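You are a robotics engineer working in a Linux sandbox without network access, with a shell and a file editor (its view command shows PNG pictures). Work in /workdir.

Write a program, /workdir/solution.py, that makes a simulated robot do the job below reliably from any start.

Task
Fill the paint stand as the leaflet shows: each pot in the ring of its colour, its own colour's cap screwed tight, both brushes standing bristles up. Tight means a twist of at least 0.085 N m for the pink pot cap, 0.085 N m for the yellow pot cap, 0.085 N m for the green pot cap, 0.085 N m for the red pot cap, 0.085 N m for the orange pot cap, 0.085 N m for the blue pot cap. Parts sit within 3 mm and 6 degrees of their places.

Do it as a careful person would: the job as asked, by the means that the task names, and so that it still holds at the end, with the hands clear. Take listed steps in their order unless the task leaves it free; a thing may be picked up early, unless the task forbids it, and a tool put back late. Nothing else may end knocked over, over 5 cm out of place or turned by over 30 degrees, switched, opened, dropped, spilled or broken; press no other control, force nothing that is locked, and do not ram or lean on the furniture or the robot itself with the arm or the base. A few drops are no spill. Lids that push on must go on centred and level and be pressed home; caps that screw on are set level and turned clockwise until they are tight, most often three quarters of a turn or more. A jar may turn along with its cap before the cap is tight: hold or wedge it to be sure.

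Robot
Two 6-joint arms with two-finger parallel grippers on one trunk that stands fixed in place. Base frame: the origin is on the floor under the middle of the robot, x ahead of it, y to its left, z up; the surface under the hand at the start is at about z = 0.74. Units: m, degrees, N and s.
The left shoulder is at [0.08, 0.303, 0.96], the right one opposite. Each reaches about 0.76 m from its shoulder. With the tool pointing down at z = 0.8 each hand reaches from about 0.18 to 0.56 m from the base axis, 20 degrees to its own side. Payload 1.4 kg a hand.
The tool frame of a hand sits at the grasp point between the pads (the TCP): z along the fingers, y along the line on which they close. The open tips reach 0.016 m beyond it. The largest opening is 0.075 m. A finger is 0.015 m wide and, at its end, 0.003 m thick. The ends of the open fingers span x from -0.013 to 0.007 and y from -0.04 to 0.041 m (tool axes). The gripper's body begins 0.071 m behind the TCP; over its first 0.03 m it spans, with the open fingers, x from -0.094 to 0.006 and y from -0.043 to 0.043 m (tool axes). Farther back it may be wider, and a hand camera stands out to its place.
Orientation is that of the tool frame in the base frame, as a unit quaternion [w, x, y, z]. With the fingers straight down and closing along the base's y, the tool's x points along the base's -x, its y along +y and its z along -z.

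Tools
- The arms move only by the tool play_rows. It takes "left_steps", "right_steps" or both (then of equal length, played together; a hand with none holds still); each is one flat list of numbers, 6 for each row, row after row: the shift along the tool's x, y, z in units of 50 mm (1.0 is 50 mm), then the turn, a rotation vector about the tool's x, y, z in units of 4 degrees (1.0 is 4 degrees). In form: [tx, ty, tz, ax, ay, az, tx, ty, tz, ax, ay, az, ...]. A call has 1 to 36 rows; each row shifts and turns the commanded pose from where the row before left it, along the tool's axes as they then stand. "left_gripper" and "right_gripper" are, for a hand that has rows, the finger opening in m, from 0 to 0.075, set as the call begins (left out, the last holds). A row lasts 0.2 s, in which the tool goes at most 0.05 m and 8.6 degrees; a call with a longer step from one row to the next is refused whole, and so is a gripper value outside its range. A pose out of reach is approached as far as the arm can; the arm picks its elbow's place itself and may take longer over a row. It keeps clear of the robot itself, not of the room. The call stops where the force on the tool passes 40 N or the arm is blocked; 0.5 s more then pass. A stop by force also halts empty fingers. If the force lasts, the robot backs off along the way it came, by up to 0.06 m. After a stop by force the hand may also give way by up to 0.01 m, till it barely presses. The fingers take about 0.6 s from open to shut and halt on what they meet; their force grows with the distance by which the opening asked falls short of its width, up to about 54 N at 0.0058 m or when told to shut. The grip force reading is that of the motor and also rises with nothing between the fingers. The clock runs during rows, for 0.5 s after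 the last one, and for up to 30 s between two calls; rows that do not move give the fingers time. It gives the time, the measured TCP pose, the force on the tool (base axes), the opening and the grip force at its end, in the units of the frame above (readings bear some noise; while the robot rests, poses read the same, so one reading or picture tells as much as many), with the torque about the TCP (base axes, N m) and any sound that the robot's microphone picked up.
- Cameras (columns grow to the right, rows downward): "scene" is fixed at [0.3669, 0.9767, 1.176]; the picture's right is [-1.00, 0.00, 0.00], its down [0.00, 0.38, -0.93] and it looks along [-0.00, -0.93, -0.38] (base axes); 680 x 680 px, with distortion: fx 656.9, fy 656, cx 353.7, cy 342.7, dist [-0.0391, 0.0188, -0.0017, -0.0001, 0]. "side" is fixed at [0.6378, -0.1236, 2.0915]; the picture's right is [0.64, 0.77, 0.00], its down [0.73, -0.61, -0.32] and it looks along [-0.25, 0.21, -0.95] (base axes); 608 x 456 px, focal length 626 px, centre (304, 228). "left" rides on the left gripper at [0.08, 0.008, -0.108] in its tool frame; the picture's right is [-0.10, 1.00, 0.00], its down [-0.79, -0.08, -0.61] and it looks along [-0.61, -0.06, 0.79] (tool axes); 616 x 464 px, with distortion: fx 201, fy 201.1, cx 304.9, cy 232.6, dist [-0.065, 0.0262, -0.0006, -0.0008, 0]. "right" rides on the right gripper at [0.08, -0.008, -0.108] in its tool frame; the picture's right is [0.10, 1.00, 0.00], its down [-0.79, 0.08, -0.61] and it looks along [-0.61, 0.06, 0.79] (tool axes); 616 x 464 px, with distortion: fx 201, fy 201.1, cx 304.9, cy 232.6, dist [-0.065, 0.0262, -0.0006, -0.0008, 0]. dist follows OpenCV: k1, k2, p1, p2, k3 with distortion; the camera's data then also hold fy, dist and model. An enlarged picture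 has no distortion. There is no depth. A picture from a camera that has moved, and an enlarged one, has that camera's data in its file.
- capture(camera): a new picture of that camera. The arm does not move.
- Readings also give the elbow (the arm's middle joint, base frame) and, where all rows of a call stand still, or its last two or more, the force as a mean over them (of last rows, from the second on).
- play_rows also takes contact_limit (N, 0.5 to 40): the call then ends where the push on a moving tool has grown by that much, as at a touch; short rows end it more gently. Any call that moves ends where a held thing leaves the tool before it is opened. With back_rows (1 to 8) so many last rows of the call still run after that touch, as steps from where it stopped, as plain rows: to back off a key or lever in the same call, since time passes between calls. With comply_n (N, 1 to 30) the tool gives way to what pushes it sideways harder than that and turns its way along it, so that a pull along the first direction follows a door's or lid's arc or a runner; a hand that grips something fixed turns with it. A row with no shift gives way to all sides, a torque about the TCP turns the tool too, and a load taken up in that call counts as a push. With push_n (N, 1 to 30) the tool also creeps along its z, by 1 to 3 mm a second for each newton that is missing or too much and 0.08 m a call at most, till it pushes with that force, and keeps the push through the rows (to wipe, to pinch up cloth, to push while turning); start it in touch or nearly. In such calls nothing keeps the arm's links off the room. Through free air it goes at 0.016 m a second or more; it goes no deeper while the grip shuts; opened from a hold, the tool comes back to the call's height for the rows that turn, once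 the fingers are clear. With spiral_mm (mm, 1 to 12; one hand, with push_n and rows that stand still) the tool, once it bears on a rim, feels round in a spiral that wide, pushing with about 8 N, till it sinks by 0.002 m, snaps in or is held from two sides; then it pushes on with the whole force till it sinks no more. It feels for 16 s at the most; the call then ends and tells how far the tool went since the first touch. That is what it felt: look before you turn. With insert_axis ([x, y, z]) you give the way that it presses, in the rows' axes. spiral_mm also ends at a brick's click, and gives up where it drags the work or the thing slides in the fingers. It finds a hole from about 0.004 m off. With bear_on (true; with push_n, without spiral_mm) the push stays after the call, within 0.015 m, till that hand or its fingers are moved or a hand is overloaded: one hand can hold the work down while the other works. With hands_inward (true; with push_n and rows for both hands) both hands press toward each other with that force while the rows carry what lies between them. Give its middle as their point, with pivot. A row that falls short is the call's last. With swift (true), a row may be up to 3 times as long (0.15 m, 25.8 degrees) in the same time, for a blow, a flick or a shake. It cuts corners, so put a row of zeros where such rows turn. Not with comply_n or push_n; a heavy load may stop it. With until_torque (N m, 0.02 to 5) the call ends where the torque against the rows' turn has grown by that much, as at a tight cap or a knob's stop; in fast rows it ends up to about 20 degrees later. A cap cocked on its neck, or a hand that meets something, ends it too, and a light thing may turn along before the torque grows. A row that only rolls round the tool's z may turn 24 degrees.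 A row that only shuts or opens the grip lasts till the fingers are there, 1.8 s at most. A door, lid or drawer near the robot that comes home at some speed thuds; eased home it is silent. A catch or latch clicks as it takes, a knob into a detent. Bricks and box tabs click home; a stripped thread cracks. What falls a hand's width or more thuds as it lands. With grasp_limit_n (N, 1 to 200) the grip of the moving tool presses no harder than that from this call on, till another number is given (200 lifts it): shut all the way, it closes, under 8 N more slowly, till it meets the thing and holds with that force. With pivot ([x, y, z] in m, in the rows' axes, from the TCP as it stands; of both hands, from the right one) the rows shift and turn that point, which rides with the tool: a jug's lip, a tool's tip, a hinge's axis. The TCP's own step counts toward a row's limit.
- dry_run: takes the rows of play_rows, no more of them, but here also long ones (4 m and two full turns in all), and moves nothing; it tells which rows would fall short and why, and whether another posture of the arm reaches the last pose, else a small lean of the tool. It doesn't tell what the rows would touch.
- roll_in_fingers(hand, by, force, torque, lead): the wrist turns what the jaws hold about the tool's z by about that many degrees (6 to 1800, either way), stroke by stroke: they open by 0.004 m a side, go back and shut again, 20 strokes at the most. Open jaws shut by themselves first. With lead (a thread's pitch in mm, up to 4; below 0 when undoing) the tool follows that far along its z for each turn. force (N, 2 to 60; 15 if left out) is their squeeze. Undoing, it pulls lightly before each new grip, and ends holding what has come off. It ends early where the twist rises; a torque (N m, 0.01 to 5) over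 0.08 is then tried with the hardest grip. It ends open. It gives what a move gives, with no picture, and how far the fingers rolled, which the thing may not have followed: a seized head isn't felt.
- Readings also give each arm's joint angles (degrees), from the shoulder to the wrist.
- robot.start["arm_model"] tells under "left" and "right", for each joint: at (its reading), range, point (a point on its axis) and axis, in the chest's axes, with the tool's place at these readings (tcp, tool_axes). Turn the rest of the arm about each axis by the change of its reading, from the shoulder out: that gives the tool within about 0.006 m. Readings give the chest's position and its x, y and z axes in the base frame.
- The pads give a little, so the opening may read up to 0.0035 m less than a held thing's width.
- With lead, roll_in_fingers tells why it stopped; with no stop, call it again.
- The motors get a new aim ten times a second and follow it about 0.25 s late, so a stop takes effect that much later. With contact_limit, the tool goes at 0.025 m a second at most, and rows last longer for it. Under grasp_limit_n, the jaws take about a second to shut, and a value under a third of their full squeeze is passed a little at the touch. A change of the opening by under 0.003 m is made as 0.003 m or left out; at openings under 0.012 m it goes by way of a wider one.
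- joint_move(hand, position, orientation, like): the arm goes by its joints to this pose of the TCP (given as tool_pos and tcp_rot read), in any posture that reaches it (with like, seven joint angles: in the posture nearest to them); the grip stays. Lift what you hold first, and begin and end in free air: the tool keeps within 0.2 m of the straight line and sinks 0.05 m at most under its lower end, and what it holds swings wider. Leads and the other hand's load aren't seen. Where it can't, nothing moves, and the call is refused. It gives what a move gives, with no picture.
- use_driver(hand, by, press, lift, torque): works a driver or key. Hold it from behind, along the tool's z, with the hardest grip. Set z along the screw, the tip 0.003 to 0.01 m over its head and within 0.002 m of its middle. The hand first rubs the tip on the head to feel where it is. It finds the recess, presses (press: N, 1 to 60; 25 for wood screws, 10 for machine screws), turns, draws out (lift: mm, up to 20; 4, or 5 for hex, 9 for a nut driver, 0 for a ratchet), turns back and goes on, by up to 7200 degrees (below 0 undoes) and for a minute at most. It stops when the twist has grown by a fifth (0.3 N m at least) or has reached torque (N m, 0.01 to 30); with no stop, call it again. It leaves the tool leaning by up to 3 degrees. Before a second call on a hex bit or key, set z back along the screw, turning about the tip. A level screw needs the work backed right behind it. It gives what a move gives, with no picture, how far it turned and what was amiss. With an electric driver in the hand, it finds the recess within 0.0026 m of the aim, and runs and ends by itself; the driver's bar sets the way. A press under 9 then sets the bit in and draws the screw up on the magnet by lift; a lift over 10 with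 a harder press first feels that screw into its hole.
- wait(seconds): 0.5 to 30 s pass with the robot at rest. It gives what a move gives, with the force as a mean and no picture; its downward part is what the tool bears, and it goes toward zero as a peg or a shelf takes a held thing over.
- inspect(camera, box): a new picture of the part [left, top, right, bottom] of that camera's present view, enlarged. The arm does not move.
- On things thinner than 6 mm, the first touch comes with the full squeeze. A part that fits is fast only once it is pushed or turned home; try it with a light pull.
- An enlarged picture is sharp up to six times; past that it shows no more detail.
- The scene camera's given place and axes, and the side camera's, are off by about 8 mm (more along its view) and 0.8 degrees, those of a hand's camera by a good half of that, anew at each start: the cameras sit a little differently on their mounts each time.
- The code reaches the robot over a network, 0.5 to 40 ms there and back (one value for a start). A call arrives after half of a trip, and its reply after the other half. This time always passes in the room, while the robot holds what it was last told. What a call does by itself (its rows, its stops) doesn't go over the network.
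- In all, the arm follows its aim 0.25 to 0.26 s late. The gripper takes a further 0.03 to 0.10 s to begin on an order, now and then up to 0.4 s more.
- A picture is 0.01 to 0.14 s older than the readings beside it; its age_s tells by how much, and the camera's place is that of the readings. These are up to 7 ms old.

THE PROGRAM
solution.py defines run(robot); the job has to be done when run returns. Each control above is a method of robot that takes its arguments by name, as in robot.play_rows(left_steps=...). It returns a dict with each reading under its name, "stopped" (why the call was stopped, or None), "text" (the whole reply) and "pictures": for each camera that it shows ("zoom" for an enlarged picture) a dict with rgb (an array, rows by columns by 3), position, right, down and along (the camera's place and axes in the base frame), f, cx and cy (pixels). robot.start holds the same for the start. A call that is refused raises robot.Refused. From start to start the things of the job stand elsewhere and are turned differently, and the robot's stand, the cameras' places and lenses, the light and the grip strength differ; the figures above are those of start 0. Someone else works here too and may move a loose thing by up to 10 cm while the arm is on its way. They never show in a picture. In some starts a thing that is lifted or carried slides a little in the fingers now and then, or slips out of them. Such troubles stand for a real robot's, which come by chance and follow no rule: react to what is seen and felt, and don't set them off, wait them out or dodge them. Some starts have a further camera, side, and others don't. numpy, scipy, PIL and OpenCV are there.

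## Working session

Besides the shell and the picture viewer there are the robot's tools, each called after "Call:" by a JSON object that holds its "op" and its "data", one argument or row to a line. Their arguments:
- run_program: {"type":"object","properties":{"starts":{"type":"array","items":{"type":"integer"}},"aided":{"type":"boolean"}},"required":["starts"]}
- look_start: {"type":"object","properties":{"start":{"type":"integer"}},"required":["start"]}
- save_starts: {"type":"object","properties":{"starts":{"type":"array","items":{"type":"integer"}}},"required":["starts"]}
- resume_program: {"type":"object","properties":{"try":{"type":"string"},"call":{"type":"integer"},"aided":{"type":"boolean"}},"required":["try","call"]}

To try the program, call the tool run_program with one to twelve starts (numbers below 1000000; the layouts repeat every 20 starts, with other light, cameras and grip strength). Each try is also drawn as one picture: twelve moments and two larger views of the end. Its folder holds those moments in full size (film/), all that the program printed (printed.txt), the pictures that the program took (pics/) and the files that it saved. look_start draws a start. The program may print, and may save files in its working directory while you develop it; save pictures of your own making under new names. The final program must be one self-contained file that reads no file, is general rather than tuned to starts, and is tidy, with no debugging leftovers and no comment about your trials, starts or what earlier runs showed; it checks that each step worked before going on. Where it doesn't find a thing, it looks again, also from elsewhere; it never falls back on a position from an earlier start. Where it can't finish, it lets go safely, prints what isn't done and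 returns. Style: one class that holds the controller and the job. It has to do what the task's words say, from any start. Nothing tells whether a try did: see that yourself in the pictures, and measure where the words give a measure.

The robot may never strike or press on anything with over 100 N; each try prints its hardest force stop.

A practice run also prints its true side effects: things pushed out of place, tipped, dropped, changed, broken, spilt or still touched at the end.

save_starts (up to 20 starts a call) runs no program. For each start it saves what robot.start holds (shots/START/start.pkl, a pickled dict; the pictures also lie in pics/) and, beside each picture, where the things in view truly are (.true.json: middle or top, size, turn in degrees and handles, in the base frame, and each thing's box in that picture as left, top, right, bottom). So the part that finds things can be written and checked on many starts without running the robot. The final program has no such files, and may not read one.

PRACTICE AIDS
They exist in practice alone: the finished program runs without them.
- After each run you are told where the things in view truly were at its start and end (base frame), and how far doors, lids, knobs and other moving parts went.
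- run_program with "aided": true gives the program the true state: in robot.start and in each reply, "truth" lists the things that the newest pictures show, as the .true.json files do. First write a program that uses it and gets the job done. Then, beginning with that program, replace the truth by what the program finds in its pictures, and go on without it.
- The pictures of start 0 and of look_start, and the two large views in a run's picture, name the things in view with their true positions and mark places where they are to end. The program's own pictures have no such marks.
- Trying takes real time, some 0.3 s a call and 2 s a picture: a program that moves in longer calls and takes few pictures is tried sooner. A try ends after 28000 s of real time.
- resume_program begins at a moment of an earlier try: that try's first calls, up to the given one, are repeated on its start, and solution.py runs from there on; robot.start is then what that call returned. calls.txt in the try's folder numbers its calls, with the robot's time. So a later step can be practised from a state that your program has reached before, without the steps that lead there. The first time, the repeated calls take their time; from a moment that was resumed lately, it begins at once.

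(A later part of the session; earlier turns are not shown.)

View /workdir/v/a.png

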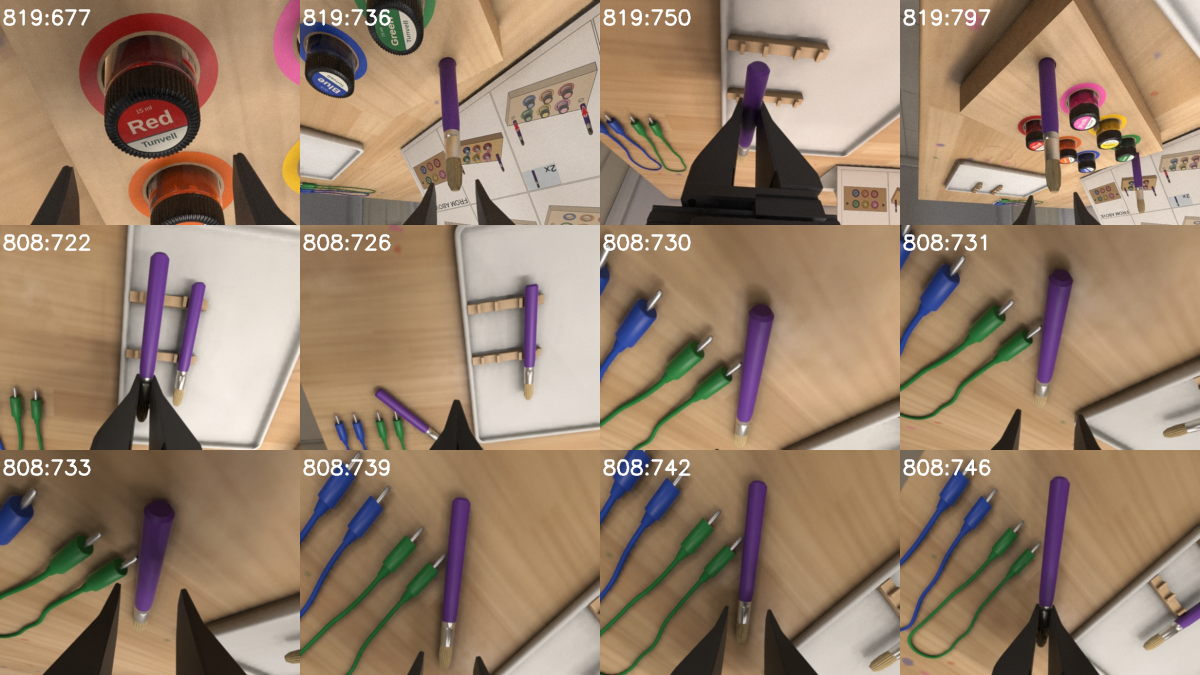

